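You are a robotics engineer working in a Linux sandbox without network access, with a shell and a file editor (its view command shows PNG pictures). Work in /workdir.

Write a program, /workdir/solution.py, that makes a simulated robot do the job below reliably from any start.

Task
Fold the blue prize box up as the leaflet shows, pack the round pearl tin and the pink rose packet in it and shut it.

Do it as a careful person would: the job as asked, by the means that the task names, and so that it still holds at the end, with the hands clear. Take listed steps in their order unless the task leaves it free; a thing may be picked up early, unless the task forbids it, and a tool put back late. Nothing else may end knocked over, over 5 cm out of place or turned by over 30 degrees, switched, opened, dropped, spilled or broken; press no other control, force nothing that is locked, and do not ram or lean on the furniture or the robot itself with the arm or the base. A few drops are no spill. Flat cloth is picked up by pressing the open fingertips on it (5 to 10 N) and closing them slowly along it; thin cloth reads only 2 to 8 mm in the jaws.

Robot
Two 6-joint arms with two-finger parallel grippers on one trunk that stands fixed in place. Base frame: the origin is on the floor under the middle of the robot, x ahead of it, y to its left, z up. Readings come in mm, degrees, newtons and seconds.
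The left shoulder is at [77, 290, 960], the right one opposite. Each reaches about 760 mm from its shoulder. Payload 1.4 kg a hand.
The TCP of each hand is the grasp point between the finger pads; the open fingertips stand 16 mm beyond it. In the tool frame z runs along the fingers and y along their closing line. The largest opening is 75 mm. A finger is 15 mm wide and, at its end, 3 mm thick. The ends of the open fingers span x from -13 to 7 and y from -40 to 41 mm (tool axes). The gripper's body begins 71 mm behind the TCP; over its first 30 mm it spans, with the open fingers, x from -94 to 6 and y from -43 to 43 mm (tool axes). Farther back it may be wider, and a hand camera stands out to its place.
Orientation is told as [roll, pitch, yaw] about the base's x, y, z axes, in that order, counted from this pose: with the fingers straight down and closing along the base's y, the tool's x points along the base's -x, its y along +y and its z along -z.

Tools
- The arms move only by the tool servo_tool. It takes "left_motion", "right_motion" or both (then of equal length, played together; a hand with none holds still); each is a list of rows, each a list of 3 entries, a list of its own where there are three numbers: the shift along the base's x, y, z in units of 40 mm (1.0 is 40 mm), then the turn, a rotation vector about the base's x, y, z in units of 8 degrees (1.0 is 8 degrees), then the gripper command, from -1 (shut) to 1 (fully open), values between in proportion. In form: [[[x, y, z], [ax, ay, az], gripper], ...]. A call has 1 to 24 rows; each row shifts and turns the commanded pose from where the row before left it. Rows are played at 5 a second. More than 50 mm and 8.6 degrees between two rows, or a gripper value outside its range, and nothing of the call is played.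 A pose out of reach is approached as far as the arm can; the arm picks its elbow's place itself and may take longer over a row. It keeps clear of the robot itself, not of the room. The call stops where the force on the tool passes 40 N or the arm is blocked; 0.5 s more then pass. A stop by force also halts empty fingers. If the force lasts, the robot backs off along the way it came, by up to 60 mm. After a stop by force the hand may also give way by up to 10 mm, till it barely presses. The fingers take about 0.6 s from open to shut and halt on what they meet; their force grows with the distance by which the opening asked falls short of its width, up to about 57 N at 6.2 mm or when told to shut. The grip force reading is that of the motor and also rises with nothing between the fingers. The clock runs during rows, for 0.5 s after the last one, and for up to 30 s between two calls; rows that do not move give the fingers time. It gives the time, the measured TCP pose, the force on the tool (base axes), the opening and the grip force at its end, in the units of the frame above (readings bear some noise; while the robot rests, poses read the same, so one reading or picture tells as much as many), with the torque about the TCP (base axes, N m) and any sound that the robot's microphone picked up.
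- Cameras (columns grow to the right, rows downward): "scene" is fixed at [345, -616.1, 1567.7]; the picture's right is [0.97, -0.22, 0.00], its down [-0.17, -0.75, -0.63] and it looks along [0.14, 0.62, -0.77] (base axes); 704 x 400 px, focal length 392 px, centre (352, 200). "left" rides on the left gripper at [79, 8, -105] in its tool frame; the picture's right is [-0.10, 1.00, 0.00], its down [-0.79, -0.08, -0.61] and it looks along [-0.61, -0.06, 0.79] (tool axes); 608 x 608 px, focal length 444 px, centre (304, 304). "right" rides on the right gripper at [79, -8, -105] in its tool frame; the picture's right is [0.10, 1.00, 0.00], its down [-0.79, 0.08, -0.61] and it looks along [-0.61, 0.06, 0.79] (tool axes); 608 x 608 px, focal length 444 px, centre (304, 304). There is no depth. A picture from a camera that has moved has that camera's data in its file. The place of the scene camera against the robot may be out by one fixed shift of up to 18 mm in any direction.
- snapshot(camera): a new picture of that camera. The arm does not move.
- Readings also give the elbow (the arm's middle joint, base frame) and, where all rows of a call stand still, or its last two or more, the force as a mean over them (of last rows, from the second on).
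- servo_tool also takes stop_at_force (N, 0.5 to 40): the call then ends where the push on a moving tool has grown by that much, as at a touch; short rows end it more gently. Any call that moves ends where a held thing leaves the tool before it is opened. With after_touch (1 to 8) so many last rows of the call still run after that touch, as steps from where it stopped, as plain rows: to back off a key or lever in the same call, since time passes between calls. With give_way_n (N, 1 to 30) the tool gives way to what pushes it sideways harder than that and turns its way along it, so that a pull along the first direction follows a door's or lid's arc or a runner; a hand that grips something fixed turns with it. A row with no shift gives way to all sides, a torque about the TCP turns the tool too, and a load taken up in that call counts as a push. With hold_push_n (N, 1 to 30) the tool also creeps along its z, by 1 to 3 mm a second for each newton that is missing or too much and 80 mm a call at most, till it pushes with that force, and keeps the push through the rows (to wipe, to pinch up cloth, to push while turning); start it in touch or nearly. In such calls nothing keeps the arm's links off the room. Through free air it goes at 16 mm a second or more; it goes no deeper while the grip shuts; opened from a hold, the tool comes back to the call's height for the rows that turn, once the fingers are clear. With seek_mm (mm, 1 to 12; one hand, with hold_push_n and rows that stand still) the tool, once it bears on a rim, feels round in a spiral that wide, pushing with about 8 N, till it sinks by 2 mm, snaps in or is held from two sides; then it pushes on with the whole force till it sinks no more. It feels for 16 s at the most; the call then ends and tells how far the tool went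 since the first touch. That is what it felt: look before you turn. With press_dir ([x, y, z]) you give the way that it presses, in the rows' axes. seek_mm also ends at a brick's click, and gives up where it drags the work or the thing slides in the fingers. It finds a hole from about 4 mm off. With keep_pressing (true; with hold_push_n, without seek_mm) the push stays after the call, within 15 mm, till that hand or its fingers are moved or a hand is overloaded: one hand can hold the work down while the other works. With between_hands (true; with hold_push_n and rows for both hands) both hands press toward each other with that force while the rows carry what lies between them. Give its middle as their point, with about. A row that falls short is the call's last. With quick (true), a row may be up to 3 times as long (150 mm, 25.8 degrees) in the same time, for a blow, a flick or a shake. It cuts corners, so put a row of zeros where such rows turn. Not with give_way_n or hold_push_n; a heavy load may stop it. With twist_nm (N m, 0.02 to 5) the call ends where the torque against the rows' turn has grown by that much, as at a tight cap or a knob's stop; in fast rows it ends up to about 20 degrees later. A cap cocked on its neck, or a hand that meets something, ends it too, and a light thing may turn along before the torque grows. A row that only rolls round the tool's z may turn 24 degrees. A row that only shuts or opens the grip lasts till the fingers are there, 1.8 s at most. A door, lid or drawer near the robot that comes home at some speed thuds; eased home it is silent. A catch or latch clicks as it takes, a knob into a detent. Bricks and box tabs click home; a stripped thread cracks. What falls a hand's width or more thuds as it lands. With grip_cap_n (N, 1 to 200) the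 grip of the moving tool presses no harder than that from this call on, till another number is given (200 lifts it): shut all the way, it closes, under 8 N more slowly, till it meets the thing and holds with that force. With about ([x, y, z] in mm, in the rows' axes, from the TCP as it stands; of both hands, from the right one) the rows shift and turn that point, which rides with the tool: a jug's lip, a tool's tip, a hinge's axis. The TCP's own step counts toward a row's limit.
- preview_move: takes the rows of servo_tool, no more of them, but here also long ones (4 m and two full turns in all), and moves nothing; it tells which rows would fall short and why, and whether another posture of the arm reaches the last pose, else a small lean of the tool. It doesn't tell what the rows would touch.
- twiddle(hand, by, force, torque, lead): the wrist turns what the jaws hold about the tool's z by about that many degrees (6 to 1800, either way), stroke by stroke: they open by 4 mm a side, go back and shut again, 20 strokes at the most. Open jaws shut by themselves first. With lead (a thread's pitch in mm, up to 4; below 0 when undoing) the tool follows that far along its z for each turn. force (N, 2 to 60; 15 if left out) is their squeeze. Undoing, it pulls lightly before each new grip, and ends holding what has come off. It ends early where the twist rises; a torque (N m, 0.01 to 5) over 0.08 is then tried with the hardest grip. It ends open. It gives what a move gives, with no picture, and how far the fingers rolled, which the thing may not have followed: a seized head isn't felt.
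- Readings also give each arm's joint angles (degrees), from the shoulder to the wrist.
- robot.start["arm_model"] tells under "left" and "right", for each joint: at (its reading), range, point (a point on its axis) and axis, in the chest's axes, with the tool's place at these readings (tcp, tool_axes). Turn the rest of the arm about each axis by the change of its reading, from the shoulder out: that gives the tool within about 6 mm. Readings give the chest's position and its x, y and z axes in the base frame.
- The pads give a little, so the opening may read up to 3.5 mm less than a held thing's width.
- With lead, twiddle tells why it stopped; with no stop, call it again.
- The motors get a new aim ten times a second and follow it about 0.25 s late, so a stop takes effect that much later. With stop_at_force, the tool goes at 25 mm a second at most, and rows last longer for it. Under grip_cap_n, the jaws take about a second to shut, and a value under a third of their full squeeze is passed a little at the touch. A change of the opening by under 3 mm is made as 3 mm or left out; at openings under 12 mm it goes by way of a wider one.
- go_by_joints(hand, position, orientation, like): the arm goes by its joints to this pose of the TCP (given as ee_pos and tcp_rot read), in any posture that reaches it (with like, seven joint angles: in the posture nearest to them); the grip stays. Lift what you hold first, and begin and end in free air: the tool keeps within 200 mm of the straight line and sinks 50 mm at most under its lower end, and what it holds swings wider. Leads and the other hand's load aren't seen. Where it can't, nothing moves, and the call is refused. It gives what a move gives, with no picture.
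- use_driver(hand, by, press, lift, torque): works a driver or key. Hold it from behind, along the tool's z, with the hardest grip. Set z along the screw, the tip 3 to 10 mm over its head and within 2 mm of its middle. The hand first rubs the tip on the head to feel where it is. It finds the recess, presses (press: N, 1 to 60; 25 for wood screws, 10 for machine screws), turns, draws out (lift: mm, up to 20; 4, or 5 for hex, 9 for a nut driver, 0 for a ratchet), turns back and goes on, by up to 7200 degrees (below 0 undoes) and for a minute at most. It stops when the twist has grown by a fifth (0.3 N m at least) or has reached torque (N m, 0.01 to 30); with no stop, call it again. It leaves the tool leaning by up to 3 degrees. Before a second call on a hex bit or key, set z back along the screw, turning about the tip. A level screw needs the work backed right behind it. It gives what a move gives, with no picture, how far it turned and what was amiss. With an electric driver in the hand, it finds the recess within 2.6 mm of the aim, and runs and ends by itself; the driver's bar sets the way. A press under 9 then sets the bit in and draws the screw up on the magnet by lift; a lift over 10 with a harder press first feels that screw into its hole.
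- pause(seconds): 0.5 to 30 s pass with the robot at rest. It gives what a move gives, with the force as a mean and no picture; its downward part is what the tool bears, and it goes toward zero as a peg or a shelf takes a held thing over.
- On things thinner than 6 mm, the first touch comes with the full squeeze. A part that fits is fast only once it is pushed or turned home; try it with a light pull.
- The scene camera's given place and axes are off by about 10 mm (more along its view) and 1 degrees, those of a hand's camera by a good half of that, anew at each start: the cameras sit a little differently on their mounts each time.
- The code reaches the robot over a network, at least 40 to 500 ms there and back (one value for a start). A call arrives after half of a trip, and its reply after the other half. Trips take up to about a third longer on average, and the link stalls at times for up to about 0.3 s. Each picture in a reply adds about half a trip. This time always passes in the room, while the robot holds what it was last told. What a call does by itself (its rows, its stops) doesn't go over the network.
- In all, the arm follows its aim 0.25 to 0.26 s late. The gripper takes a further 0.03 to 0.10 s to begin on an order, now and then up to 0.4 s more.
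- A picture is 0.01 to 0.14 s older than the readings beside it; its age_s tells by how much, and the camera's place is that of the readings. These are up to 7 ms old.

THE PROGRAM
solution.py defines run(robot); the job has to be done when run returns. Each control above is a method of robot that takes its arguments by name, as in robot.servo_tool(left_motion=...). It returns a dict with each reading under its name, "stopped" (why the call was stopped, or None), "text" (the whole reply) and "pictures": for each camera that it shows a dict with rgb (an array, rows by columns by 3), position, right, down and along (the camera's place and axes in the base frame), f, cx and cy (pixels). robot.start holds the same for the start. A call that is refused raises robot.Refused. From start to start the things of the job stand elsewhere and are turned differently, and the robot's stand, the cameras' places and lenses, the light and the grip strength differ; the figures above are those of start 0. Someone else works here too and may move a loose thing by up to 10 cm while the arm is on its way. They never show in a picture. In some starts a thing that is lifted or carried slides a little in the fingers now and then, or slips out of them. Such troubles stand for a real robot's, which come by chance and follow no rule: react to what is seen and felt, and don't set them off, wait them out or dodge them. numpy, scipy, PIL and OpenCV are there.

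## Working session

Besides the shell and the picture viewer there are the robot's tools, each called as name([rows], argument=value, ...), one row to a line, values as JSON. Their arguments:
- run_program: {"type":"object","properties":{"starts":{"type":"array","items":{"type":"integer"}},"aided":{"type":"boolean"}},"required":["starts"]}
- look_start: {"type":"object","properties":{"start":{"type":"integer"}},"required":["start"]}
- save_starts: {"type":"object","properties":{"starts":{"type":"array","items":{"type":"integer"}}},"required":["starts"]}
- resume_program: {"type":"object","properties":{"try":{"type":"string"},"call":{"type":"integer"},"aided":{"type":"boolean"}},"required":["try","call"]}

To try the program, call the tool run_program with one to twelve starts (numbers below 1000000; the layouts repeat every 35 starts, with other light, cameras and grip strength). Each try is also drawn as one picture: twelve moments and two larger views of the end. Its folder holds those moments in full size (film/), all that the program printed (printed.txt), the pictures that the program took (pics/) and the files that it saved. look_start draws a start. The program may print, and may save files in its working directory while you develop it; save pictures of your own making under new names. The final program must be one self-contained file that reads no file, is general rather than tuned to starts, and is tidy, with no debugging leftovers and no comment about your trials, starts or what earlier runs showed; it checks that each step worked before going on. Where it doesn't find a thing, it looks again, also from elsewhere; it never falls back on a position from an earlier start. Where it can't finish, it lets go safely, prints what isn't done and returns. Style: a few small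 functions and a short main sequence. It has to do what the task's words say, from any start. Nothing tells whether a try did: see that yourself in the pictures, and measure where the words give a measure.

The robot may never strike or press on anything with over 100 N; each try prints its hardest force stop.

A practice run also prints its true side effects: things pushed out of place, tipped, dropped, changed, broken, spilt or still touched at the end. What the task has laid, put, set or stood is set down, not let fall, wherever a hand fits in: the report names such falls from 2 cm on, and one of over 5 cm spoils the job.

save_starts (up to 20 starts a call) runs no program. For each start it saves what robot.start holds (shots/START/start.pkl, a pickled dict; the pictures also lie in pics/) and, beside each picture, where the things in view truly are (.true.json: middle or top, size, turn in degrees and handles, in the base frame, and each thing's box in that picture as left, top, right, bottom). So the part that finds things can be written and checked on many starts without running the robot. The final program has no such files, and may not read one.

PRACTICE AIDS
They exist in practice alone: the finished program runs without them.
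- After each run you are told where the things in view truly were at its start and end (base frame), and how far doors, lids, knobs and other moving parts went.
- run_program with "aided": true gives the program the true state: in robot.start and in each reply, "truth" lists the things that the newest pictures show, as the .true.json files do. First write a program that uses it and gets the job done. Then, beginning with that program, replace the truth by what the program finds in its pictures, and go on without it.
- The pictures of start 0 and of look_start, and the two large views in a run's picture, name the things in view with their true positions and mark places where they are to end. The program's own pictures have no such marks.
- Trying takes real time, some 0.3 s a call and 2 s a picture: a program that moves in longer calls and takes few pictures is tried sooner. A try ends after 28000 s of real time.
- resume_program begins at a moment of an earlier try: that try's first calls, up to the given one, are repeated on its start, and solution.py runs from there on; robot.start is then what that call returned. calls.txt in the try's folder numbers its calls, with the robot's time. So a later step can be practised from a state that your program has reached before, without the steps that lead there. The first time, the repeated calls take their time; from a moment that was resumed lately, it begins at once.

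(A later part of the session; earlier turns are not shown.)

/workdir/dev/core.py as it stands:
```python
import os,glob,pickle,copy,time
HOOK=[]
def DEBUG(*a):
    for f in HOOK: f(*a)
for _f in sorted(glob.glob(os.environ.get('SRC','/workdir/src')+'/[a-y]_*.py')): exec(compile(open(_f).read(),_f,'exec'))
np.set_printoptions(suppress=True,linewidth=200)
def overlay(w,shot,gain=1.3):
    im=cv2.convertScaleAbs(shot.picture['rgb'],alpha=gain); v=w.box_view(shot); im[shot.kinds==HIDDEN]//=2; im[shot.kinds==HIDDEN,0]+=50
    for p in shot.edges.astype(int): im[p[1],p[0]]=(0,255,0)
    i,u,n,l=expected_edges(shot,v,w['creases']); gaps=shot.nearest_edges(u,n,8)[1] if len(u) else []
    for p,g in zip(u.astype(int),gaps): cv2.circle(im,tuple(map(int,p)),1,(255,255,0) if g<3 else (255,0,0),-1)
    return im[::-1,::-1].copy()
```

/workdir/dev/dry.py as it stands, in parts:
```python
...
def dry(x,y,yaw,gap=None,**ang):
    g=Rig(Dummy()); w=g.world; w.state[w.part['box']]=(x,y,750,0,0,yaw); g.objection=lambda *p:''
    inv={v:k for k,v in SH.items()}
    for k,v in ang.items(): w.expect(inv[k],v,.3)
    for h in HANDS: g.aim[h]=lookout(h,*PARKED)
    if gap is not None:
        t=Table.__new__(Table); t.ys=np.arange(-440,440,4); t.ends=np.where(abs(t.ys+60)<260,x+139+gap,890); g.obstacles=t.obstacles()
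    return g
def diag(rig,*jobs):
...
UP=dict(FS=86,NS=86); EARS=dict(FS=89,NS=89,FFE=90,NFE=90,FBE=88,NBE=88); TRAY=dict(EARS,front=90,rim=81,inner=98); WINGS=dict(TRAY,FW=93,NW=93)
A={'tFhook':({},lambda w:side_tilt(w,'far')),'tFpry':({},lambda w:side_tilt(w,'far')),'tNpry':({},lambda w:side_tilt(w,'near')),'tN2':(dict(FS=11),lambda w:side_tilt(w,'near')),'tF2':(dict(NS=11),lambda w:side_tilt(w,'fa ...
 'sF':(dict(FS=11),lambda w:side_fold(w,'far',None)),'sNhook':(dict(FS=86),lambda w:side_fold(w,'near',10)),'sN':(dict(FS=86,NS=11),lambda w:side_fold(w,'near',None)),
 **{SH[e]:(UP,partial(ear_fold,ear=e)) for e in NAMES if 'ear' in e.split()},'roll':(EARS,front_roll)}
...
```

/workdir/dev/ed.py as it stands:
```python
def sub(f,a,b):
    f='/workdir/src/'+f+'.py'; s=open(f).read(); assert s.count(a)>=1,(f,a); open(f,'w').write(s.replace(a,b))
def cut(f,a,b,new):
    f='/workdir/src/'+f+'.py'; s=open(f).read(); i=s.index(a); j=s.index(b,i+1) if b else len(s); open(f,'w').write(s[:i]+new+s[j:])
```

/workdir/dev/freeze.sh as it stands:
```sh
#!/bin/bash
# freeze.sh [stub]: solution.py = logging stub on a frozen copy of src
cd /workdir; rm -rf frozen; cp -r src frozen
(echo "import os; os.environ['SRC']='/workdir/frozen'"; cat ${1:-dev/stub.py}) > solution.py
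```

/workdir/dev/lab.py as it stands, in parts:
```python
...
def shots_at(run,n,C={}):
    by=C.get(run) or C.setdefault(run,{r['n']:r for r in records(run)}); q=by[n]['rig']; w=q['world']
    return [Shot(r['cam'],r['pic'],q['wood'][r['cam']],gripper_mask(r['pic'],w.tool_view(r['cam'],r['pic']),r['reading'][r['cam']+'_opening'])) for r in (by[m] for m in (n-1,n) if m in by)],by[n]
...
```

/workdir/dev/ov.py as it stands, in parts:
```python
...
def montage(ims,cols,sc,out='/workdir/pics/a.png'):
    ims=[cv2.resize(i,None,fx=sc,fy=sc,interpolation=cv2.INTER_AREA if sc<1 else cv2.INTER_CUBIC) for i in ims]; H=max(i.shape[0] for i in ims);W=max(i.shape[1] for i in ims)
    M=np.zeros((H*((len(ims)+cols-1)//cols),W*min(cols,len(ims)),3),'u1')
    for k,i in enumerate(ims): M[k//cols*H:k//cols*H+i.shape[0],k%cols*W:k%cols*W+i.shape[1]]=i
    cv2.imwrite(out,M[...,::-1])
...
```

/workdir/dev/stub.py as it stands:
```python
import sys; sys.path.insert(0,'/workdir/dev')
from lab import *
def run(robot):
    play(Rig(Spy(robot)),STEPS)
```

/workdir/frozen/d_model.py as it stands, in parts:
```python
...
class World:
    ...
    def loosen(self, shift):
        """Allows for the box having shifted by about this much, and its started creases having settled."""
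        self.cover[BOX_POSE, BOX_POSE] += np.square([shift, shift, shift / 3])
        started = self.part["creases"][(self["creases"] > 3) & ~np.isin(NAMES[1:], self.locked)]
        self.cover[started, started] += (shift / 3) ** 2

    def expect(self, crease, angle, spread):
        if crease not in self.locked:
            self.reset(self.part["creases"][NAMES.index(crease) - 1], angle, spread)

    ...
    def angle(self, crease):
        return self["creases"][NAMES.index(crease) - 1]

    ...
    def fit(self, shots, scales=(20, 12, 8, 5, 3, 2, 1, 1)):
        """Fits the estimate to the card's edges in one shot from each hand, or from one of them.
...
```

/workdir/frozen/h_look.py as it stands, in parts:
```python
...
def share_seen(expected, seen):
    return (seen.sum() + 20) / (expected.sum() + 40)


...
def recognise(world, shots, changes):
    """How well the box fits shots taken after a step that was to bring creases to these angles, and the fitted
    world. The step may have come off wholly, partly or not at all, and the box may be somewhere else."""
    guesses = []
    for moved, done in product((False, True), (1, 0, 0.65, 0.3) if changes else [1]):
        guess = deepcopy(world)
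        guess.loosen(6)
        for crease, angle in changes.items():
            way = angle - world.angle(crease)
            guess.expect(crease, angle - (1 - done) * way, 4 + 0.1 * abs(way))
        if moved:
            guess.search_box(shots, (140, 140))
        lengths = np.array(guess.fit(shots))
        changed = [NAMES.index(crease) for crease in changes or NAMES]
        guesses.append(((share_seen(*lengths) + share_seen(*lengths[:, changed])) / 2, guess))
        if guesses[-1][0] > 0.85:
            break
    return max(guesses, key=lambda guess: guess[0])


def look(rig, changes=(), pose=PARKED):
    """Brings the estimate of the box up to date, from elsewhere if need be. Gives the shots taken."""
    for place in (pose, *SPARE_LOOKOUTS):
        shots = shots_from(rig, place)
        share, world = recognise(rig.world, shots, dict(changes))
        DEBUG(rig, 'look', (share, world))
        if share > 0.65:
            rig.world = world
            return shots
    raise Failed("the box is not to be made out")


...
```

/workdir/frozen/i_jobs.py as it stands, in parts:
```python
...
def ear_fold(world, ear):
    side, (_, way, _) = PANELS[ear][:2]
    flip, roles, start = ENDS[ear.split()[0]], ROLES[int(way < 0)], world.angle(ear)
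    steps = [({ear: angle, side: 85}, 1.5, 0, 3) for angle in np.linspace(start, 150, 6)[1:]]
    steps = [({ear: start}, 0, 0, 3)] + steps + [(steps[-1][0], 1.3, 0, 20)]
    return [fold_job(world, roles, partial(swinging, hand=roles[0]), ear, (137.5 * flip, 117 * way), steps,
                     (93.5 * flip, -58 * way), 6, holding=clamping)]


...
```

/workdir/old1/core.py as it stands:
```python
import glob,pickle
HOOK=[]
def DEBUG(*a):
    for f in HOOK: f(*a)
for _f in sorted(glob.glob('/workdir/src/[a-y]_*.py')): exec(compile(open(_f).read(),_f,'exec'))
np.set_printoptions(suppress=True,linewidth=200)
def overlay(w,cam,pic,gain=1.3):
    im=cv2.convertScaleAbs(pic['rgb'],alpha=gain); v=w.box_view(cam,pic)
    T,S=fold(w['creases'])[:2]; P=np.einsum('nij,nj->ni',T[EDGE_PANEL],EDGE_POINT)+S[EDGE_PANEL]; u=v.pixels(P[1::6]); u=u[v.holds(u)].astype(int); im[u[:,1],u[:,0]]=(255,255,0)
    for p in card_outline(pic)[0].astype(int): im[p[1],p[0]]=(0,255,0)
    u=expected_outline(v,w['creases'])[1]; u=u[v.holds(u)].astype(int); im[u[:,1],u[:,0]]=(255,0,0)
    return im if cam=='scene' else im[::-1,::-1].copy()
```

```bash
cd /workdir/dev && sed -n 106,150p ../src/c_vision.py; sed -n 111,133p ../src/d_model.py; cat > v10.py <<'EOF'
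# v10.py run call crease angle: the guesses of recognise, with overlays
from lab import *
from ov import montage
import sys
run,n,cr,ang=sys.argv[1],int(sys.argv[2]),sys.argv[3],float(sys.argv[4])
S,r=shots_at(run,n); w=r['rig']['world']; ims=[]
for done in (1,0,.65,.3):
    g=deepcopy(w); g.loosen(6); way=ang-w.angle(cr); g.expect(cr,ang-(1-done)*way,4+.1*abs(way)); L=np.array(g.fit(S)); k=NAMES.index(cr)
    print(done,round(g.angle(cr)),'all %.0f/%.0f'%(L[1].sum(),L[0].sum()),'panel %.0f/%.0f'%(L[1,k],L[0,k]),'%.2f'%((share_seen(*L)+share_seen(*L[:,[k]]))/2))
    if done in (1,0): ims+=[overlay(g,s) for s in S]
montage(ims,4,.75)
EOF
python v10.py 099_start48 176 'near back ear' 89
```

```text
    def nearest_edges(self, pixels, normals, lever):
        """For each expected bit of edge, the nearest seen one that faces the same way, and how far off it is."""
        seen = np.r_[np.c_[self.edges, self.normals * lever], [[1e4] * 4]]
        gaps, nearest = cKDTree(seen).query(np.c_[pixels, normals * lever])
        return seen[nearest, :2], gaps


def card_depths(eye, rays, turns, shifts):
    """How far each ray goes till it meets the folded card."""
    depths = np.full(len(rays), np.inf)
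    for k, (frame, shift) in enumerate(zip(turns, shifts)):
        start, ways = (eye - shift) @ frame, rays @ frame
        for height in (0, CARD):
            lengths = (height - start[2]) / (ways[:, 2] + 1e-12)
            hit = (lengths > 0) & (panel_at(start + lengths[:, None] * ways) == k)
            depths[hit] = np.minimum(depths, lengths)[hit]
    return depths


def expected_edges(shot, view, angles):
    """The edge samples at which blue should end in a view, against the background or against a raw cut edge:
    indices, pixels, outward directions and lengths."""
    turns, shifts = fold(angles)[:2]
    frames = turns[EDGE_PANEL]
    points = np.einsum("nij,nj->ni", frames, EDGE_POINT) + shifts[EDGE_PANEL]
    steps = np.einsum("nij,nj->ni", frames, EDGE_STEP)
    cut, face = unit(np.cross(steps, frames[:, :, 2])), frames[:, :, 2] * np.sign(EDGE_POINT[:, 2:] - 1)
    sight, pixels = view.position - points, view.pixels(points)
    cut_shows, face_shows = np.sum(sight * cut, axis=1) > 0, np.sum(sight * face, axis=1) > 0
    along = view.pixels(points + steps) - pixels
    normals = unit(along)[:, ::-1] * (1, -1)
    widths = np.sum((view.pixels(points - CARD * face) - pixels) * normals, axis=1)
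    outward = np.sign(np.sum((view.pixels(points + cut + face) - pixels) * normals, axis=1))
    outward = np.where(cut_shows & face_shows, np.sign(widths), outward)
    index = np.flatnonzero((cut_shows | face_shows) & (shot.kind_at(pixels) != HIDDEN))
    beyond = pixels[index] + (2.5 * outward[:, None] * normals)[index]
    depths = card_depths(view.position, view.rays(beyond), turns, shifts)
    outline = np.isinf(depths) & (cut_shows != face_shows)[index]
    raw = (EDGE_IS_CUT & cut_shows & (np.abs(widths) > 1.3) & (points[:, 2] > 12))[index] & np.isfinite(depths)
    raw[raw] = card_depths(view.position, -sight[index[raw]], turns, shifts) > 0.992
    normals = normals[index] * np.where(outline, outward[index], np.sign(widths[index]))[:, None]
    index = index[outline | raw]
    return index, pixels[index], normals[outline | raw], np.linalg.norm(along[index], axis=1)


    def edge_misses(self, shot, index, pixels, normals):
        """How far the edge samples lie beyond the pixels matched to them, and how the state changes that."""
        view, effects = self.camera(shot)
        (origin, frame), (turns, shifts, directions, hinges) = self.box(), fold(self["creases"])
        panels = EDGE_PANEL[index]
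        local = np.einsum("nij,nj->ni", turns[panels], EDGE_POINT[index]) + shifts[panels]
        points = local @ frame.T + origin
        pulls = pixel_slopes(view, points, normals)
        slopes = -twist_slopes(pulls, points - view.position) @ effects
        slopes[:, self.part["box"]] = twist_slopes(pulls, points - origin)
        swings = np.radians(np.cross(directions, local[:, None] - hinges))
        slopes[:, self.part["creases"]] = np.einsum("nki,ni->nk", swings, pulls @ frame) * CARRIED_BY[panels]
        return np.sum((view.pixels(points) - pixels) * normals, axis=1), slopes

    def matches(self, shot, scale):
        """The edges expected in a shot: misses, slopes, weights, panels, lengths and whether they are seen."""
        index, pixels, normals, lengths = expected_edges(shot, self.box_view(shot), self["creases"])
        seen, gaps = shot.nearest_edges(pixels, normals, 5 + 3 * scale)
        misses, slopes = self.edge_misses(shot, index, seen, normals)
        weights = lengths / 16 / (1 + (gaps / (2 * scale + 1.5)) ** 4) / (scale ** 2 + misses ** 2)
        inside, outside = (shot.kind_at(pixels + step * normals) == BLUE for step in (-3.5, 3.5))
        return misses, slopes, weights, EDGE_PANEL[index], lengths, (gaps < 3) | (inside & ~outside)

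1 92 all 2123/2276 panel 54/71 0.79
0 8 all 2171/2336 panel 106/134 0.82
0.65 57 all 2113/2336 panel 45/131 0.64
0.3 9 all 2162/2333 panel 95/129 0.80
```

View /workdir/pics/a.png

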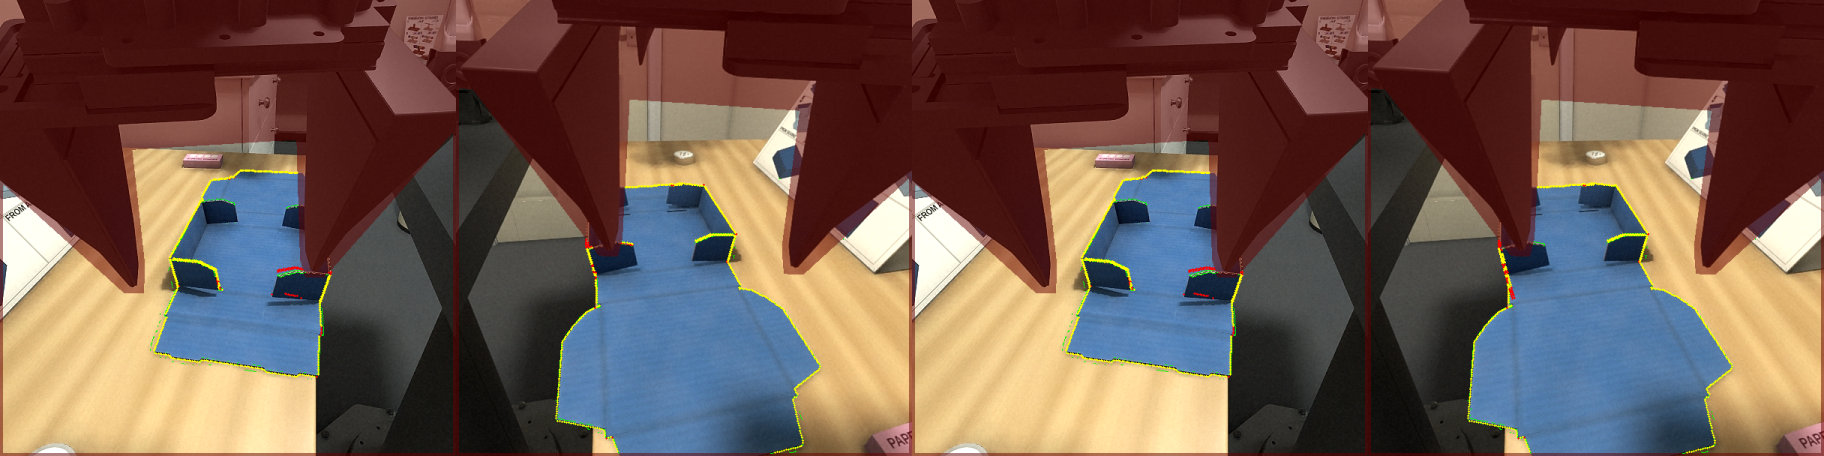

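```bash
cd /workdir/dev && python - <<'EOF'
from ed import *
sub('h_look','''        if guesses[-1][0] > 0.85:
            break
    return max(guesses, key=lambda guess: guess[0])


def look(''','''        if guesses[-1][0] > 0.85:
            break
    share, best = max(guesses, key=lambda guess: guess[0])
    rivals = [other for other, guess in guesses if np.abs(guess["creases"] - best["creases"]).max() > 25]
    return min(share, 0.58 + share - max(rivals, default=0)), best


def look(''')
sub('h_look','''not at all, and the box may be somewhere else."""''','''not at all, and the box may be somewhere else.
    A fit counts as poor if quite another shape fits almost as well."""''')
sub('h_look','''    for place in (pose, *SPARE_LOOKOUTS):
''','''    for place, least in zip((pose, *SPARE_LOOKOUTS, pose), (0.65, 0.65, 0.65, 0.57)):
''')
sub('h_look','if share > 0.65:','if share > least:')
sub('i_jobs','(93.5 * flip, -58 * way)','(93.5 * flip, -51 * way)')
EOF
python - <<'EOF'
from dry import *
for x in (350,370,390,420,440):
    g=dry(x,15,0,**UP); print(x,[diag(g,*A[k][1](g.world)).split('max')[1] for k in ('FFE','FBE','NFE','NBE')])
EOF
cd ..; grep -h -A1 'ear t=' runs/099*/log.txt | grep plan | sed 's/ plan [0-9]*s//' | sort | uniq -c | sort -rn | head -8; for r in 099_start54 099_start59; do echo $r; awk '/packing the/{k++} k>=1' runs/$r/log.txt | grep -v '^look\|plan' | awk '/folding the lid/{exit} {print}' | cut -c1-110; done
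```

```text
350 ['gap 73 cost 1.7 (-15,14)61 | (7,-30)85', 'gap 73 cost 1.7 (-15,-14)-61 | (7,30)-85', 'gap 69 cost 1.7 (15,14)27 | (-7,-30)95', 'gap 69 cost 1.7 (15,-14)-27 | (-7,30)-95']
370 ['gap 68 cost 1.7 (-15,14)61 | (7,-30)85', 'gap 68 cost 1.7 (-15,-14)-61 | (7,30)-85', 'gap 69 cost 1.6 (15,14)27 | (-7,-30)95', 'gap 69 cost 1.6 (15,-14)-27 | (-7,30)-95']
390 ['gap 68 cost 1.8 (-15,14)61 | (7,-30)85', 'gap 68 cost 1.7 (-15,-14)-61 | (7,30)-85', 'gap 69 cost 1.6 (15,14)27 | (-7,-30)95', 'gap 69 cost 1.6 (15,-14)-27 | (-7,30)-95']
420 ['gap 66 cost 2.9 (-15,14)61 | (6,-40)83', 'gap 66 cost 2.6 (-15,-14)-33 | (6,40)-83', 'gap 69 cost 1.6 (15,14)27 | (-7,-30)95', 'gap 69 cost 1.6 (15,-14)-27 | (-7,30)-95']
     13  r lean(-0,-15) yaw -29 o0 l lean(-7,30) yaw -95 o40
     11  r lean(-0,-15) yaw -59 o0 l lean(7,30) yaw -85 o40
     11  l lean(-0,15) yaw 29 o0 r lean(-7,-30) yaw 95 o40
     10  l lean(-0,15) yaw 59 o0 r lean(7,-30) yaw 85 o40
      2  l lean(-0,15) yaw 59 o0 r lean(6,-40) yaw 83 o40
      1  r lean(-15,-14) yaw -33 o0 l lean(7,30) yaw -85 o40
      1  l lean(-0,15) yaw -0 o0 r lean(-7,-30) yaw 95 o40
099_start54
== 362 packing the pearl tin t=710
gift 365 tin 0.81 (547,270,0) e(3,2,-21)
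366 . grip l(88,198,3) o 48.6 back=44
gift 368 tin 0.76 (476,102,0) e(2,1,19)
== 372 packing the rose packet t=731
gift 375 packet 0.81 (547,-498,-5) e(0,0,0)
376 . grip r(129,-572,5) o 46.3
gift 379 packet 0.76 (399,72,131) e(1,5,0)
== 383 packing the rose packet t=758
gift 386 packet 0.84 (402,67,131) e(4,0,0)
387 . grip l(-40,-14,4) o 43.9
gift 389 packet 0.76 (425,47,-3) e(4,1,-1)
099_start59
== 374 packing the pearl tin t=745
gift 377 tin 0.69 (455,-380,0) e(3,4,-44)
378 . grip r(59,-459,8) o 48.3 back=44
gift 381 tin 0.69 (448,106,0) e(10,7,-42)
== 385 packing the pearl tin t=773
gift 388 tin 0.72 (438,102,0) e(0,3,-42)
389 . grip l(46,17,7) o 48.6 x=395 y=81
gift 391 tin 0.72 (429,104,0) e(1,4,-40)
== 395 packing the rose packet t=796
gift 398 packet 0.78 (443,365,-23) e(-8,9,0)
399 . grip l(48,280,-1) o 43.9 back=42 y=79
gift 402 packet 0.79 (363,69,136) e(-0,2,1)Traceback (most recent call last):
  File "<stdin>", line 3, in <module>
IndexError: list index out of range
```

```bash
cd /workdir && bash dev/freeze.sh && cd dev && python v10.py 099_start48 176 'near back ear' 89 >/dev/null && python - <<'EOF'
from lab import *
S,r=shots_at('099_start48',176); print(recognise(r['rig']['world'],S,{'near back ear':89})[0])
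EOF
```

```text
0.6093107914176423
```

run_program(starts=[63,64,65,66,68,70,71,72,73,74,75,77], aided=true)

```text
start 63: the program ran to its end; ended at 783 s after 417 calls; force stops 0; side effects: none; picture: runs/100_start63/film.png
truly, at the start (base frame, mm): blue prize box middle [478.0, -30.0, 751.0], turned -159.0 degrees; round pearl tin middle [520.0, 243.0, 760.0], turned 38.0 degrees; blue prize box inside top [478.0, -31.0, 753.0], turned -159.0 degrees; pink rose packet middle [620.0, -405.0, 760.0], turned 24.0 degrees; blue prize box right lid wing middle [454.0, -263.0, 751.0], turned to 0.0 degrees (shut 90.0, open 0.0); blue prize box inner wall middle [421.0, 120.0, 751.0], turned to 0.0 degrees (shut 90.0, open 0.0); blue prize box right back ear middle [407.0, -169.0, 751.0], turned to 0.0 degrees (shut 90.0, open 0.0); blue prize box wall top middle [430.0, 95.0, 751.0], turned to -0.0 degrees (shut 90.0, open 0.0)
truly, at the end (base frame, mm): blue prize box middle [433.0, 86.0, 751.0], turned -177.0 degrees; blue prize box wall top middle [429.0, 164.0, 800.0], turned to 81.7 degrees (shut 90.0, open 0.0); blue prize box front wall middle [428.0, 167.0, 776.0], turned to 89.5 degrees (shut 90.0, open 0.0); blue prize box inner wall middle [429.0, 160.0, 777.0], turned to 97.4 degrees (shut 90.0, open 0.0); blue prize box right side middle [342.0, 80.0, 776.0], turned to 89.6 degrees (shut 90.0, open 0.0); blue prize box lid middle [433.0, 79.0, 796.0], turned to 94.9 degrees (shut 90.0, open 0.0); blue prize box right lid wing middle [348.0, 76.0, 778.0], turned to 93.6 degrees (shut 90.0, open 0.0); blue prize box left side middle [525.0, 91.0, 776.0], turned to 89.7 degrees (shut 90.0, open 0.0); blue prize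 box right back ear middle [373.0, 4.0, 776.0], turned to 89.5 degrees (shut 90.0, open 0.0); blue prize box back wall middle [438.0, 3.0, 776.0], turned to 87.6 degrees (shut 90.0, open 0.0)
truly, parts that move: blue prize box right lid wing turns from 90 (shut) to 0 (open) degrees: 0 at the start, -2.2 to 160.5 on the way, 93.6 at the end; blue prize box inner wall turns from 90 (shut) to 0 (open) degrees: 0 at the start, 0 to 100.6 on the way, 97.4 at the end; blue prize box right back ear turns from 90 (shut) to 0 (open) degrees: 0 at the start, -16.5 to 150.5 on the way, 89.5 at the end; blue prize box wall top turns from 90 (shut) to 0 (open) degrees: -0 at the start, -0 to 98.1 on the way, 81.7 at the end; blue prize box right side turns from 90 (shut) to 0 (open) degrees: 0 at the start, -3.7 to 142.1 on the way, 89.6 at the end; blue prize box lid turns from 90 (shut) to 0 (open) degrees: 0 at the start, -1.1 to 94.9 on the way, 94.9 at the end; blue prize box lid flap turns from 90 (shut) to 0 (open) degrees: 0 at the start, 0 to 121.4 on the way, 84.9 at the end; blue prize box front wall turns from 90 (shut) to 0 (open) degrees: -0 at the start, -0.1 to 90.7 on the way, 89.5 at the end

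start 64: the program ran to its end; ended at 895 s after 467 calls; force stops 0; side effects: none; picture: runs/100_start64/film.png
truly, at the start (base frame, mm): blue prize box middle [418.0, 34.0, 751.0], turned 177.0 degrees; round pearl tin middle [476.0, 351.0, 760.0], turned -14.0 degrees; blue prize box inside top [418.0, 33.0, 753.0], turned 177.0 degrees; pink rose packet middle [565.0, -345.0, 760.0], turned -153.0 degrees; blue prize box right front ear middle [308.0, 147.0, 751.0], turned to -0.0 degrees (shut 90.0, open 0.0); blue prize box right side middle [303.0, 40.0, 751.0], turned to 0.0 degrees (shut 90.0, open 0.0); blue prize box front wall middle [424.0, 140.0, 751.0], turned to -0.0 degrees (shut 90.0, open 0.0); blue prize box wall top middle [425.0, 167.0, 751.0], turned to -0.0 degrees (shut 90.0, open 0.0); blue prize box inner wall middle [426.0, 194.0, 751.0], turned to 0.0 degrees (shut 90.0, open 0.0); blue prize box right back ear middle [298.0, -65.0, 751.0], turned to 0.0 degrees (shut 90.0, open 0.0); blue prize box lid flap middle [403.0, -268.0, 751.0], turned to 0.0 degrees (shut 90.0, open 0.0); blue prize box back wall middle [413.0, -71.0, 751.0], turned to -0.0 degrees (shut 90.0, open 0.0); blue prize box left front ear middle [539.0, 136.0, 751.0], turned to -0.0 degrees (shut 90.0, open 0.0); blue prize box left side middle [534.0, 29.0, 751.0], turned to 0.0 degrees (shut 90.0, open 0.0); blue prize box right lid wing middle [303.0, -170.0, 751.0], turned to 0.0 degrees (shut 90.0, open 0.0); cotton craft rag middle [578.0, -622.0, 951.0], its own corners [[692.0, -512.0, 951.0], [474.0, -506.0, 951.0], [468.0, -726.0, 951.0], [686.0, -732.0, 951.0]], 100% lying open
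truly, at the end (base frame, mm): blue prize box middle [383.0, 103.0, 751.0], turned -180.0 degrees; blue prize box wall top middle [382.0, 181.0, 800.0], turned to 79.9 degrees (shut 90.0, open 0.0); blue prize box front wall middle [382.0, 185.0, 776.0], turned to 89.5 degrees (shut 90.0, open 0.0); blue prize box inner wall middle [382.0, 177.0, 777.0], turned to 99.1 degrees (shut 90.0, open 0.0); blue prize box lid middle [383.0, 96.0, 797.0], turned to 94.0 degrees (shut 90.0, open 0.0); blue prize box right side middle [291.0, 102.0, 776.0], turned to 89.5 degrees (shut 90.0, open 0.0); blue prize box right lid wing middle [298.0, 98.0, 779.0], turned to 97.3 degrees (shut 90.0, open 0.0); blue prize box left side middle [475.0, 103.0, 776.0], turned to 89.5 degrees (shut 90.0, open 0.0); blue prize box back wall middle [383.0, 20.0, 776.0], turned to 87.5 degrees (shut 90.0, open 0.0); cotton craft rag middle [578.0, -622.0, 951.0], its own corners [[692.0, -512.0, 951.0], [474.0, -506.0, 951.0], [468.0, -726.0, 951.0], [686.0, -732.0, 951.0]], 100% lying open; box leaflet middle [696.0, -14.0, 883.0], turned -90.0 degrees
truly, parts that move: blue prize box right front ear turns from 90 (shut) to 0 (open) degrees: -0 at the start, -3 to 146.6 on the way, 89.6 at the end; blue prize box right side turns from 90 (shut) to 0 (open) degrees: 0 at the start, 0 to 135.9 on the way, 89.5 at the end; blue prize box front wall turns from 90 (shut) to 0 (open) degrees: -0 at the start, -0 to 90.6 on the way, 89.5 at the end; blue prize box wall top turns from 90 (shut) to 0 (open) degrees: -0 at the start, -0 to 97.5 on the way, 79.9 at the end; blue prize box inner wall turns from 90 (shut) to 0 (open) degrees: 0 at the start, 0 to 103.7 on the way, 99.1 at the end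; blue prize box right back ear turns from 90 (shut) to 0 (open) degrees: 0 at the start, -2.9 to 153.2 on the way, 89.4 at the end; blue prize box lid flap turns from 90 (shut) to 0 (open) degrees: 0 at the start, 0 to 123.7 on the way, 85.8 at the end; blue prize box back wall turns from 90 (shut) to 0 (open) degrees: -0 at the start, -3.4 to 90.5 on the way, 87.5 at the end

start 65: the program ran to its end; ended at 886 s after 414 calls; force stops 1, the hardest at 40 N; side effects: none; picture: runs/100_start65/film.png
truly, at the start (base frame, mm): blue prize box middle [452.0, 53.0, 751.0], turned -173.0 degrees; blue prize box inside top [452.0, 51.0, 753.0], turned -173.0 degrees; pink rose packet middle [384.0, -359.0, 760.0], turned 114.0 degrees; blue prize box right lid wing middle [371.0, -167.0, 751.0], turned to 0.0 degrees (shut 90.0, open 0.0); blue prize box right back ear middle [349.0, -65.0, 751.0], turned to 0.0 degrees (shut 90.0, open 0.0); blue prize box lid middle [476.0, -152.0, 751.0], turned to 0.0 degrees (shut 90.0, open 0.0); blue prize box back wall middle [464.0, -52.0, 751.0], turned to -0.0 degrees (shut 90.0, open 0.0); blue prize box right side middle [337.0, 40.0, 751.0], turned to 0.0 degrees (shut 90.0, open 0.0); blue prize box lid flap middle [487.0, -247.0, 751.0], turned to 0.0 degrees (shut 90.0, open 0.0); blue prize box left lid wing middle [581.0, -143.0, 751.0], turned to 0.0 degrees (shut 90.0, open 0.0); blue prize box left back ear middle [579.0, -38.0, 751.0], turned to 0.0 degrees (shut 90.0, open 0.0); blue prize box right front ear middle [325.0, 146.0, 751.0], turned to -0.0 degrees (shut 90.0, open 0.0); blue prize box inner wall middle [433.0, 212.0, 751.0], turned to 0.0 degrees (shut 90.0,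 open 0.0); blue prize box front wall middle [440.0, 158.0, 751.0], turned to -0.0 degrees (shut 90.0, open 0.0); blue prize box left side middle [567.0, 66.0, 751.0], turned to 0.0 degrees (shut 90.0, open 0.0); blue prize box wall top middle [436.0, 185.0, 751.0], turned to -0.0 degrees (shut 90.0, open 0.0)
truly, at the end (base frame, mm): blue prize box middle [392.0, 99.0, 751.0], turned -178.0 degrees; blue prize box wall top middle [390.0, 178.0, 800.0], turned to 82.1 degrees (shut 90.0, open 0.0); blue prize box front wall middle [390.0, 181.0, 776.0], turned to 89.5 degrees (shut 90.0, open 0.0); blue prize box inner wall middle [390.0, 174.0, 777.0], turned to 96.9 degrees (shut 90.0, open 0.0); blue prize box lid middle [393.0, 92.0, 796.0], turned to 94.9 degrees (shut 90.0, open 0.0); blue prize box right side middle [301.0, 96.0, 776.0], turned to 89.8 degrees (shut 90.0, open 0.0); blue prize box right lid wing middle [307.0, 92.0, 778.0], turned to 93.5 degrees (shut 90.0, open 0.0); blue prize box left side middle [484.0, 102.0, 776.0], turned to 89.7 degrees (shut 90.0, open 0.0); blue prize box right back ear middle [330.0, 19.0, 776.0], turned to 89.4 degrees (shut 90.0, open 0.0); blue prize box back wall middle [395.0, 17.0, 776.0], turned to 87.6 degrees (shut 90.0, open 0.0)
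truly, parts that move: blue prize box right lid wing turns from 90 (shut) to 0 (open) degrees: 0 at the start, 0 to 158.9 on the way, 93.5 at the end; blue prize box right back ear turns from 90 (shut) to 0 (open) degrees: 0 at the start, -12 to 152.3 on the way, 89.4 at the end; blue prize box lid turns from 90 (shut) to 0 (open) degrees: 0 at the start, -1.1 to 94.9 on the way, 94.9 at the end; blue prize box back wall turns from 90 (shut) to 0 (open) degrees: -0 at the start, -1.3 to 90.5 on the way, 87.6 at the end; blue prize box right side turns from 90 (shut) to 0 (open) degrees: 0 at the start, -1.1 to 140.4 on the way, 89.8 at the end; blue prize box lid flap turns from 90 (shut) to 0 (open) degrees: 0 at the start, 0 to 125.7 on the way, 84.9 at the end; blue prize box left lid wing turns from 90 (shut) to 0 (open) degrees: 0 at the start, 0 to 172 on the way, 100.7 at the end; blue prize box left back ear turns from 90 (shut) to 0 (open) degrees: 0 at the start, -10.9 to 147.3 on the way, 89.6 at the end

start 66: the program ran to its end; ended at 875 s after 472 calls; force stops 0; side effects: none; picture: runs/100_start66/film.png
truly, at the start (base frame, mm): blue prize box middle [424.0, 22.0, 751.0], turned 154.0 degrees; round pearl tin middle [500.0, 328.0, 760.0], turned 56.0 degrees; blue prize box inside top [423.0, 21.0, 753.0], turned 154.0 degrees; pink rose packet middle [529.0, -280.0, 760.0], turned 49.0 degrees; blue prize box right side middle [320.0, 72.0, 751.0], turned to 0.0 degrees (shut 90.0, open 0.0); blue prize box right front ear middle [366.0, 169.0, 751.0], turned to -0.0 degrees (shut 90.0, open 0.0); blue prize box right back ear middle [274.0, -23.0, 751.0], turned to 0.0 degrees (shut 90.0, open 0.0); blue prize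 box front wall middle [470.0, 117.0, 751.0], turned to -0.0 degrees (shut 90.0, open 0.0); blue prize box wall top middle [482.0, 142.0, 751.0], turned to -0.0 degrees (shut 90.0, open 0.0); blue prize box inner wall middle [493.0, 166.0, 751.0], turned to 0.0 degrees (shut 90.0, open 0.0); blue prize box back wall middle [378.0, -73.0, 751.0], turned to -0.0 degrees (shut 90.0, open 0.0); blue prize box lid flap middle [293.0, -250.0, 751.0], turned to 0.0 degrees (shut 90.0, open 0.0); blue prize box right lid wing middle [238.0, -121.0, 751.0], turned to 0.0 degrees (shut 90.0, open 0.0); blue prize box left side middle [528.0, -28.0, 751.0], turned to 0.0 degrees (shut 90.0, open 0.0); blue prize box left front ear middle [575.0, 69.0, 751.0], turned to -0.0 degrees (shut 90.0, open 0.0); blue prize box lid middle [334.0, -164.0, 751.0], turned to 0.0 degrees (shut 90.0, open 0.0)
truly, at the end (base frame, mm): blue prize box middle [384.0, 186.0, 751.0], turned 180.0 degrees; round pearl tin middle [425.0, 206.0, 763.0], turned 17.0 degrees; blue prize box inside top [384.0, 184.0, 753.0], turned 180.0 degrees; pink rose packet middle [359.0, 66.0, 766.0], turned 134.0 degrees; blue prize box wall top middle [385.0, 264.0, 800.0], turned to 80.0 degrees (shut 90.0, open 0.0); blue prize box inner wall middle [385.0, 260.0, 777.0], turned to 99.0 degrees (shut 90.0, open 0.0); blue prize box front wall middle [385.0, 268.0, 776.0], turned to 89.5 degrees (shut 90.0, open 0.0); blue prize box left front ear middle [447.0, 264.0, 776.0], turned to 89.6 degrees (shut 90.0, open 0.0); blue prize box right side middle [292.0, 186.0, 776.0], turned to 89.6 degrees (shut 90.0, open 0.0); blue prize box left side middle [476.0, 185.0, 776.0], turned to 88.8 degrees (shut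 90.0, open 0.0); blue prize box right back ear middle [318.0, 112.0, 776.0], turned to 98.4 degrees (shut 90.0, open 0.0); blue prize box lid flap middle [382.0, -99.0, 793.0], turned to 70.8 degrees (shut 90.0, open 0.0); blue prize box left back ear middle [448.0, 105.0, 776.0], turned to 85.0 degrees (shut 90.0, open 0.0); blue prize box back wall middle [383.0, 80.0, 752.0], turned to 0.6 degrees (shut 90.0, open 0.0); blue prize box right lid wing middle [298.0, -20.0, 781.0], turned to 98.0 degrees (shut 90.0, open 0.0); blue prize box lid middle [382.0, -20.0, 763.0], turned to 7.6 degrees (shut 90.0, open 0.0)
truly, parts that move: blue prize box right side turns from 90 (shut) to 0 (open) degrees: 0 at the start, 0 to 140 on the way, 89.6 at the end; blue prize box right front ear turns from 90 (shut) to 0 (open) degrees: -0 at the start, -11.4 to 154.1 on the way, 89.6 at the end; blue prize box right back ear turns from 90 (shut) to 0 (open) degrees: 0 at the start, -11.4 to 151.9 on the way, 98.4 at the end; blue prize box front wall turns from 90 (shut) to 0 (open) degrees: -0 at the start, -0 to 90.9 on the way, 89.5 at the end; blue prize box wall top turns from 90 (shut) to 0 (open) degrees: -0 at the start, -0 to 98.2 on the way, 80 at the end; blue prize box inner wall turns from 90 (shut) to 0 (open) degrees: 0 at the start, 0 to 107.3 on the way, 99 at the end; blue prize box back wall turns from 90 (shut) to 0 (open) degrees: -0 at the start, -1.2 to 90.5 on the way, 0.6 at the end; blue prize box lid flap turns from 90 (shut) to 0 (open) degrees: 0 at the start, 0 to 124.6 on the way, 70.8 at the end

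start 68: the program ran to its end; ended at 850 s after 427 calls; force stops 0; side effects: none; picture: runs/100_start68/film.png
truly, at the start (base frame, mm): blue prize box middle [353.0, 15.0, 751.0], turned -180.0 degrees; round pearl tin middle [407.0, 306.0, 760.0], turned 57.0 degrees; blue prize box inside top [354.0, 13.0, 753.0], turned -180.0 degrees; pink rose packet middle [373.0, -380.0, 760.0], turned 72.0 degrees; blue prize box back wall middle [354.0, -91.0, 751.0], turned to -0.0 degrees (shut 90.0, open 0.0); blue prize box lid middle [355.0, -191.0, 751.0], turned to 0.0 degrees (shut 90.0, open 0.0); blue prize box right back ear middle [239.0, -91.0, 751.0], turned to 0.0 degrees (shut 90.0, open 0.0); blue prize box right lid wing middle [250.0, -195.0, 751.0], turned to 0.0 degrees (shut 90.0, open 0.0); blue prize box front wall middle [353.0, 121.0, 751.0], turned to -0.0 degrees (shut 90.0, open 0.0); blue prize box wall top middle [352.0, 148.0, 751.0], turned to -0.0 degrees (shut 90.0, open 0.0); blue prize box inner wall middle [352.0, 175.0, 751.0], turned to 0.0 degrees (shut 90.0, open 0.0); blue prize box right front ear middle [237.0, 121.0, 751.0], turned to -0.0 degrees (shut 90.0, open 0.0); blue prize box lid flap middle [356.0, -287.0, 751.0], turned to 0.0 degrees (shut 90.0, open 0.0); blue prize box left lid wing middle [461.0, -194.0, 751.0], turned to 0.0 degrees (shut 90.0, open 0.0); blue prize box right side middle [238.0, 14.0, 751.0], turned to 0.0 degrees (shut 90.0, open 0.0); blue prize box left back ear middle [470.0, -89.0, 751.0], turned to 0.0 degrees (shut 90.0, open 0.0)
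truly, at the end (base frame, mm): blue prize box middle [363.0, 97.0, 751.0], turned 179.0 degrees; blue prize box wall top middle [364.0, 176.0, 800.0], turned to 79.3 degrees (shut 90.0, open 0.0); blue prize box front wall middle [364.0, 179.0, 776.0], turned to 89.5 degrees (shut 90.0, open 0.0); blue prize box inner wall middle [363.0, 172.0, 777.0], turned to 99.7 degrees (shut 90.0, open 0.0); blue prize box lid middle [363.0, 90.0, 797.0], turned to 94.2 degrees (shut 90.0, open 0.0); blue prize box right lid wing middle [278.0, 94.0, 779.0], turned to 96.2 degrees (shut 90.0, open 0.0); blue prize box right side middle [271.0, 98.0, 776.0], turned to 89.7 degrees (shut 90.0, open 0.0); blue prize box left side middle [454.0, 96.0, 776.0], turned to 89.5 degrees (shut 90.0, open 0.0); box leaflet middle [608.0, 99.0, 883.0], turned -82.0 degrees; blue prize box back wall middle [362.0, 15.0, 776.0], turned to 87.5 degrees (shut 90.0, open 0.0); cotton craft rag middle [528.0, -672.0, 951.0], its own corners [[642.0, -562.0, 951.0], [424.0, -556.0, 951.0], [418.0, -776.0, 951.0], [635.0, -782.0, 951.0]], 100% lying open
truly, parts that move: blue prize box back wall turns from 90 (shut) to 0 (open) degrees: -0 at the start, -1.4 to 90.5 on the way, 87.5 at the end; blue prize box lid turns from 90 (shut) to 0 (open) degrees: 0 at the start, -0.9 to 94.3 on the way, 94.2 at the end; blue prize box right back ear turns from 90 (shut) to 0 (open) degrees: 0 at the start, -17.4 to 150.2 on the way, 89.4 at the end; blue prize box right lid wing turns from 90 (shut) to 0 (open) degrees: 0 at the start, 0 to 163.7 on the way, 96.2 at the end; blue prize box front wall turns from 90 (shut) to 0 (open) degrees: -0 at the start, -0 to 90.8 on the way, 89.5 at the end;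 blue prize box wall top turns from 90 (shut) to 0 (open) degrees: -0 at the start, -0 to 95.9 on the way, 79.3 at the end; blue prize box inner wall turns from 90 (shut) to 0 (open) degrees: 0 at the start, 0 to 108.4 on the way, 99.7 at the end; blue prize box right front ear turns from 90 (shut) to 0 (open) degrees: -0 at the start, -17.4 to 149.1 on the way, 89.6 at the end

start 70: the program ran to its end; ended at 742 s after 392 calls; force stops 0; side effects: none; picture: runs/100_start70/film.png
truly, at the start (base frame, mm): blue prize box middle [510.0, 30.0, 751.0], turned -166.0 degrees; round pearl tin middle [532.0, 319.0, 760.0], turned -54.0 degrees; blue prize box inside top [511.0, 28.0, 753.0], turned -166.0 degrees; pink rose packet middle [463.0, -365.0, 760.0], turned -173.0 degrees; blue prize box right front ear middle [372.0, 105.0, 751.0], turned to -0.0 degrees (shut 90.0, open 0.0); blue prize box right back ear middle [425.0, -101.0, 751.0], turned to 0.0 degrees (shut 90.0, open 0.0); blue prize box inner wall middle [470.0, 185.0, 751.0], turned to 0.0 degrees (shut 90.0, open 0.0); blue prize box right side middle [398.0, 1.0, 751.0], turned to 0.0 degrees (shut 90.0, open 0.0); blue prize box wall top middle [477.0, 159.0, 751.0], turned to -0.0 degrees (shut 90.0, open 0.0); blue prize box front wall middle [484.0, 133.0, 751.0], turned to -0.0 degrees (shut 90.0, open 0.0); blue prize box right lid wing middle [460.0, -199.0, 751.0], turned to 0.0 degrees (shut 90.0, open 0.0); blue prize box back wall middle [537.0, -72.0, 751.0], turned to -0.0 degrees (shut 90.0, open 0.0); blue prize box lid middle [562.0, -170.0, 751.0], turned to 0.0 degrees (shut 90.0, open 0.0); blue prize box left front ear middle [595.0, 163.0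, 751.0], turned to -0.0 degrees (shut 90.0, open 0.0); blue prize box left side middle [622.0, 59.0, 751.0], turned to 0.0 degrees (shut 90.0, open 0.0); blue prize box lid flap middle [586.0, -263.0, 751.0], turned to 0.0 degrees (shut 90.0, open 0.0)
truly, at the end (base frame, mm): blue prize box middle [439.0, 79.0, 751.0], turned 177.0 degrees; blue prize box wall top middle [444.0, 157.0, 800.0], turned to 81.1 degrees (shut 90.0, open 0.0); blue prize box right front ear middle [382.0, 161.0, 776.0], turned to 89.6 degrees (shut 90.0, open 0.0); blue prize box front wall middle [444.0, 160.0, 776.0], turned to 89.5 degrees (shut 90.0, open 0.0); blue prize box inner wall middle [444.0, 153.0, 777.0], turned to 98.0 degrees (shut 90.0, open 0.0); blue prize box lid flap middle [443.0, 149.0, 776.0], turned to 85.9 degrees (shut 90.0, open 0.0); blue prize box right side middle [348.0, 84.0, 776.0], turned to 89.4 degrees (shut 90.0, open 0.0); blue prize box right lid wing middle [353.0, 79.0, 779.0], turned to 93.0 degrees (shut 90.0, open 0.0); blue prize box lid middle [439.0, 72.0, 798.0], turned to 93.8 degrees (shut 90.0, open 0.0); blue prize box left side middle [531.0, 73.0, 776.0], turned to 89.4 degrees (shut 90.0, open 0.0); blue prize box back wall middle [434.0, -4.0, 776.0], turned to 87.5 degrees (shut 90.0, open 0.0)
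truly, parts that move: blue prize box right front ear turns from 90 (shut) to 0 (open) degrees: -0 at the start, -9.2 to 148.5 on the way, 89.6 at the end; blue prize box right back ear turns from 90 (shut) to 0 (open) degrees: 0 at the start, -9.2 to 151.8 on the way, 89.4 at the end; blue prize box inner wall turns from 90 (shut) to 0 (open) degrees: 0 at the start, 0 to 107.6 on the way, 98 at the end; blue prize box right side turns from 90 (shut) to 0 (open) degrees: 0 at the start, -2.4 to 139 on the way, 89.4 at the end; blue prize box wall top turns from 90 (shut) to 0 (open) degrees: -0 at the start, -0 to 98.1 on the way, 81.1 at the end; blue prize box front wall turns from 90 (shut) to 0 (open) degrees: -0 at the start, -0 to 90.7 on the way, 89.5 at the end; blue prize box right lid wing turns from 90 (shut) to 0 (open) degrees: 0 at the start, -1.7 to 159.3 on the way, 93 at the end; blue prize box back wall turns from 90 (shut) to 0 (open) degrees: -0 at the start, -1.1 to 90.5 on the way, 87.5 at the end

start 71: the program ran to its end; ended at 766 s after 417 calls; force stops 0; side effects: none; picture: runs/100_start71/film.png
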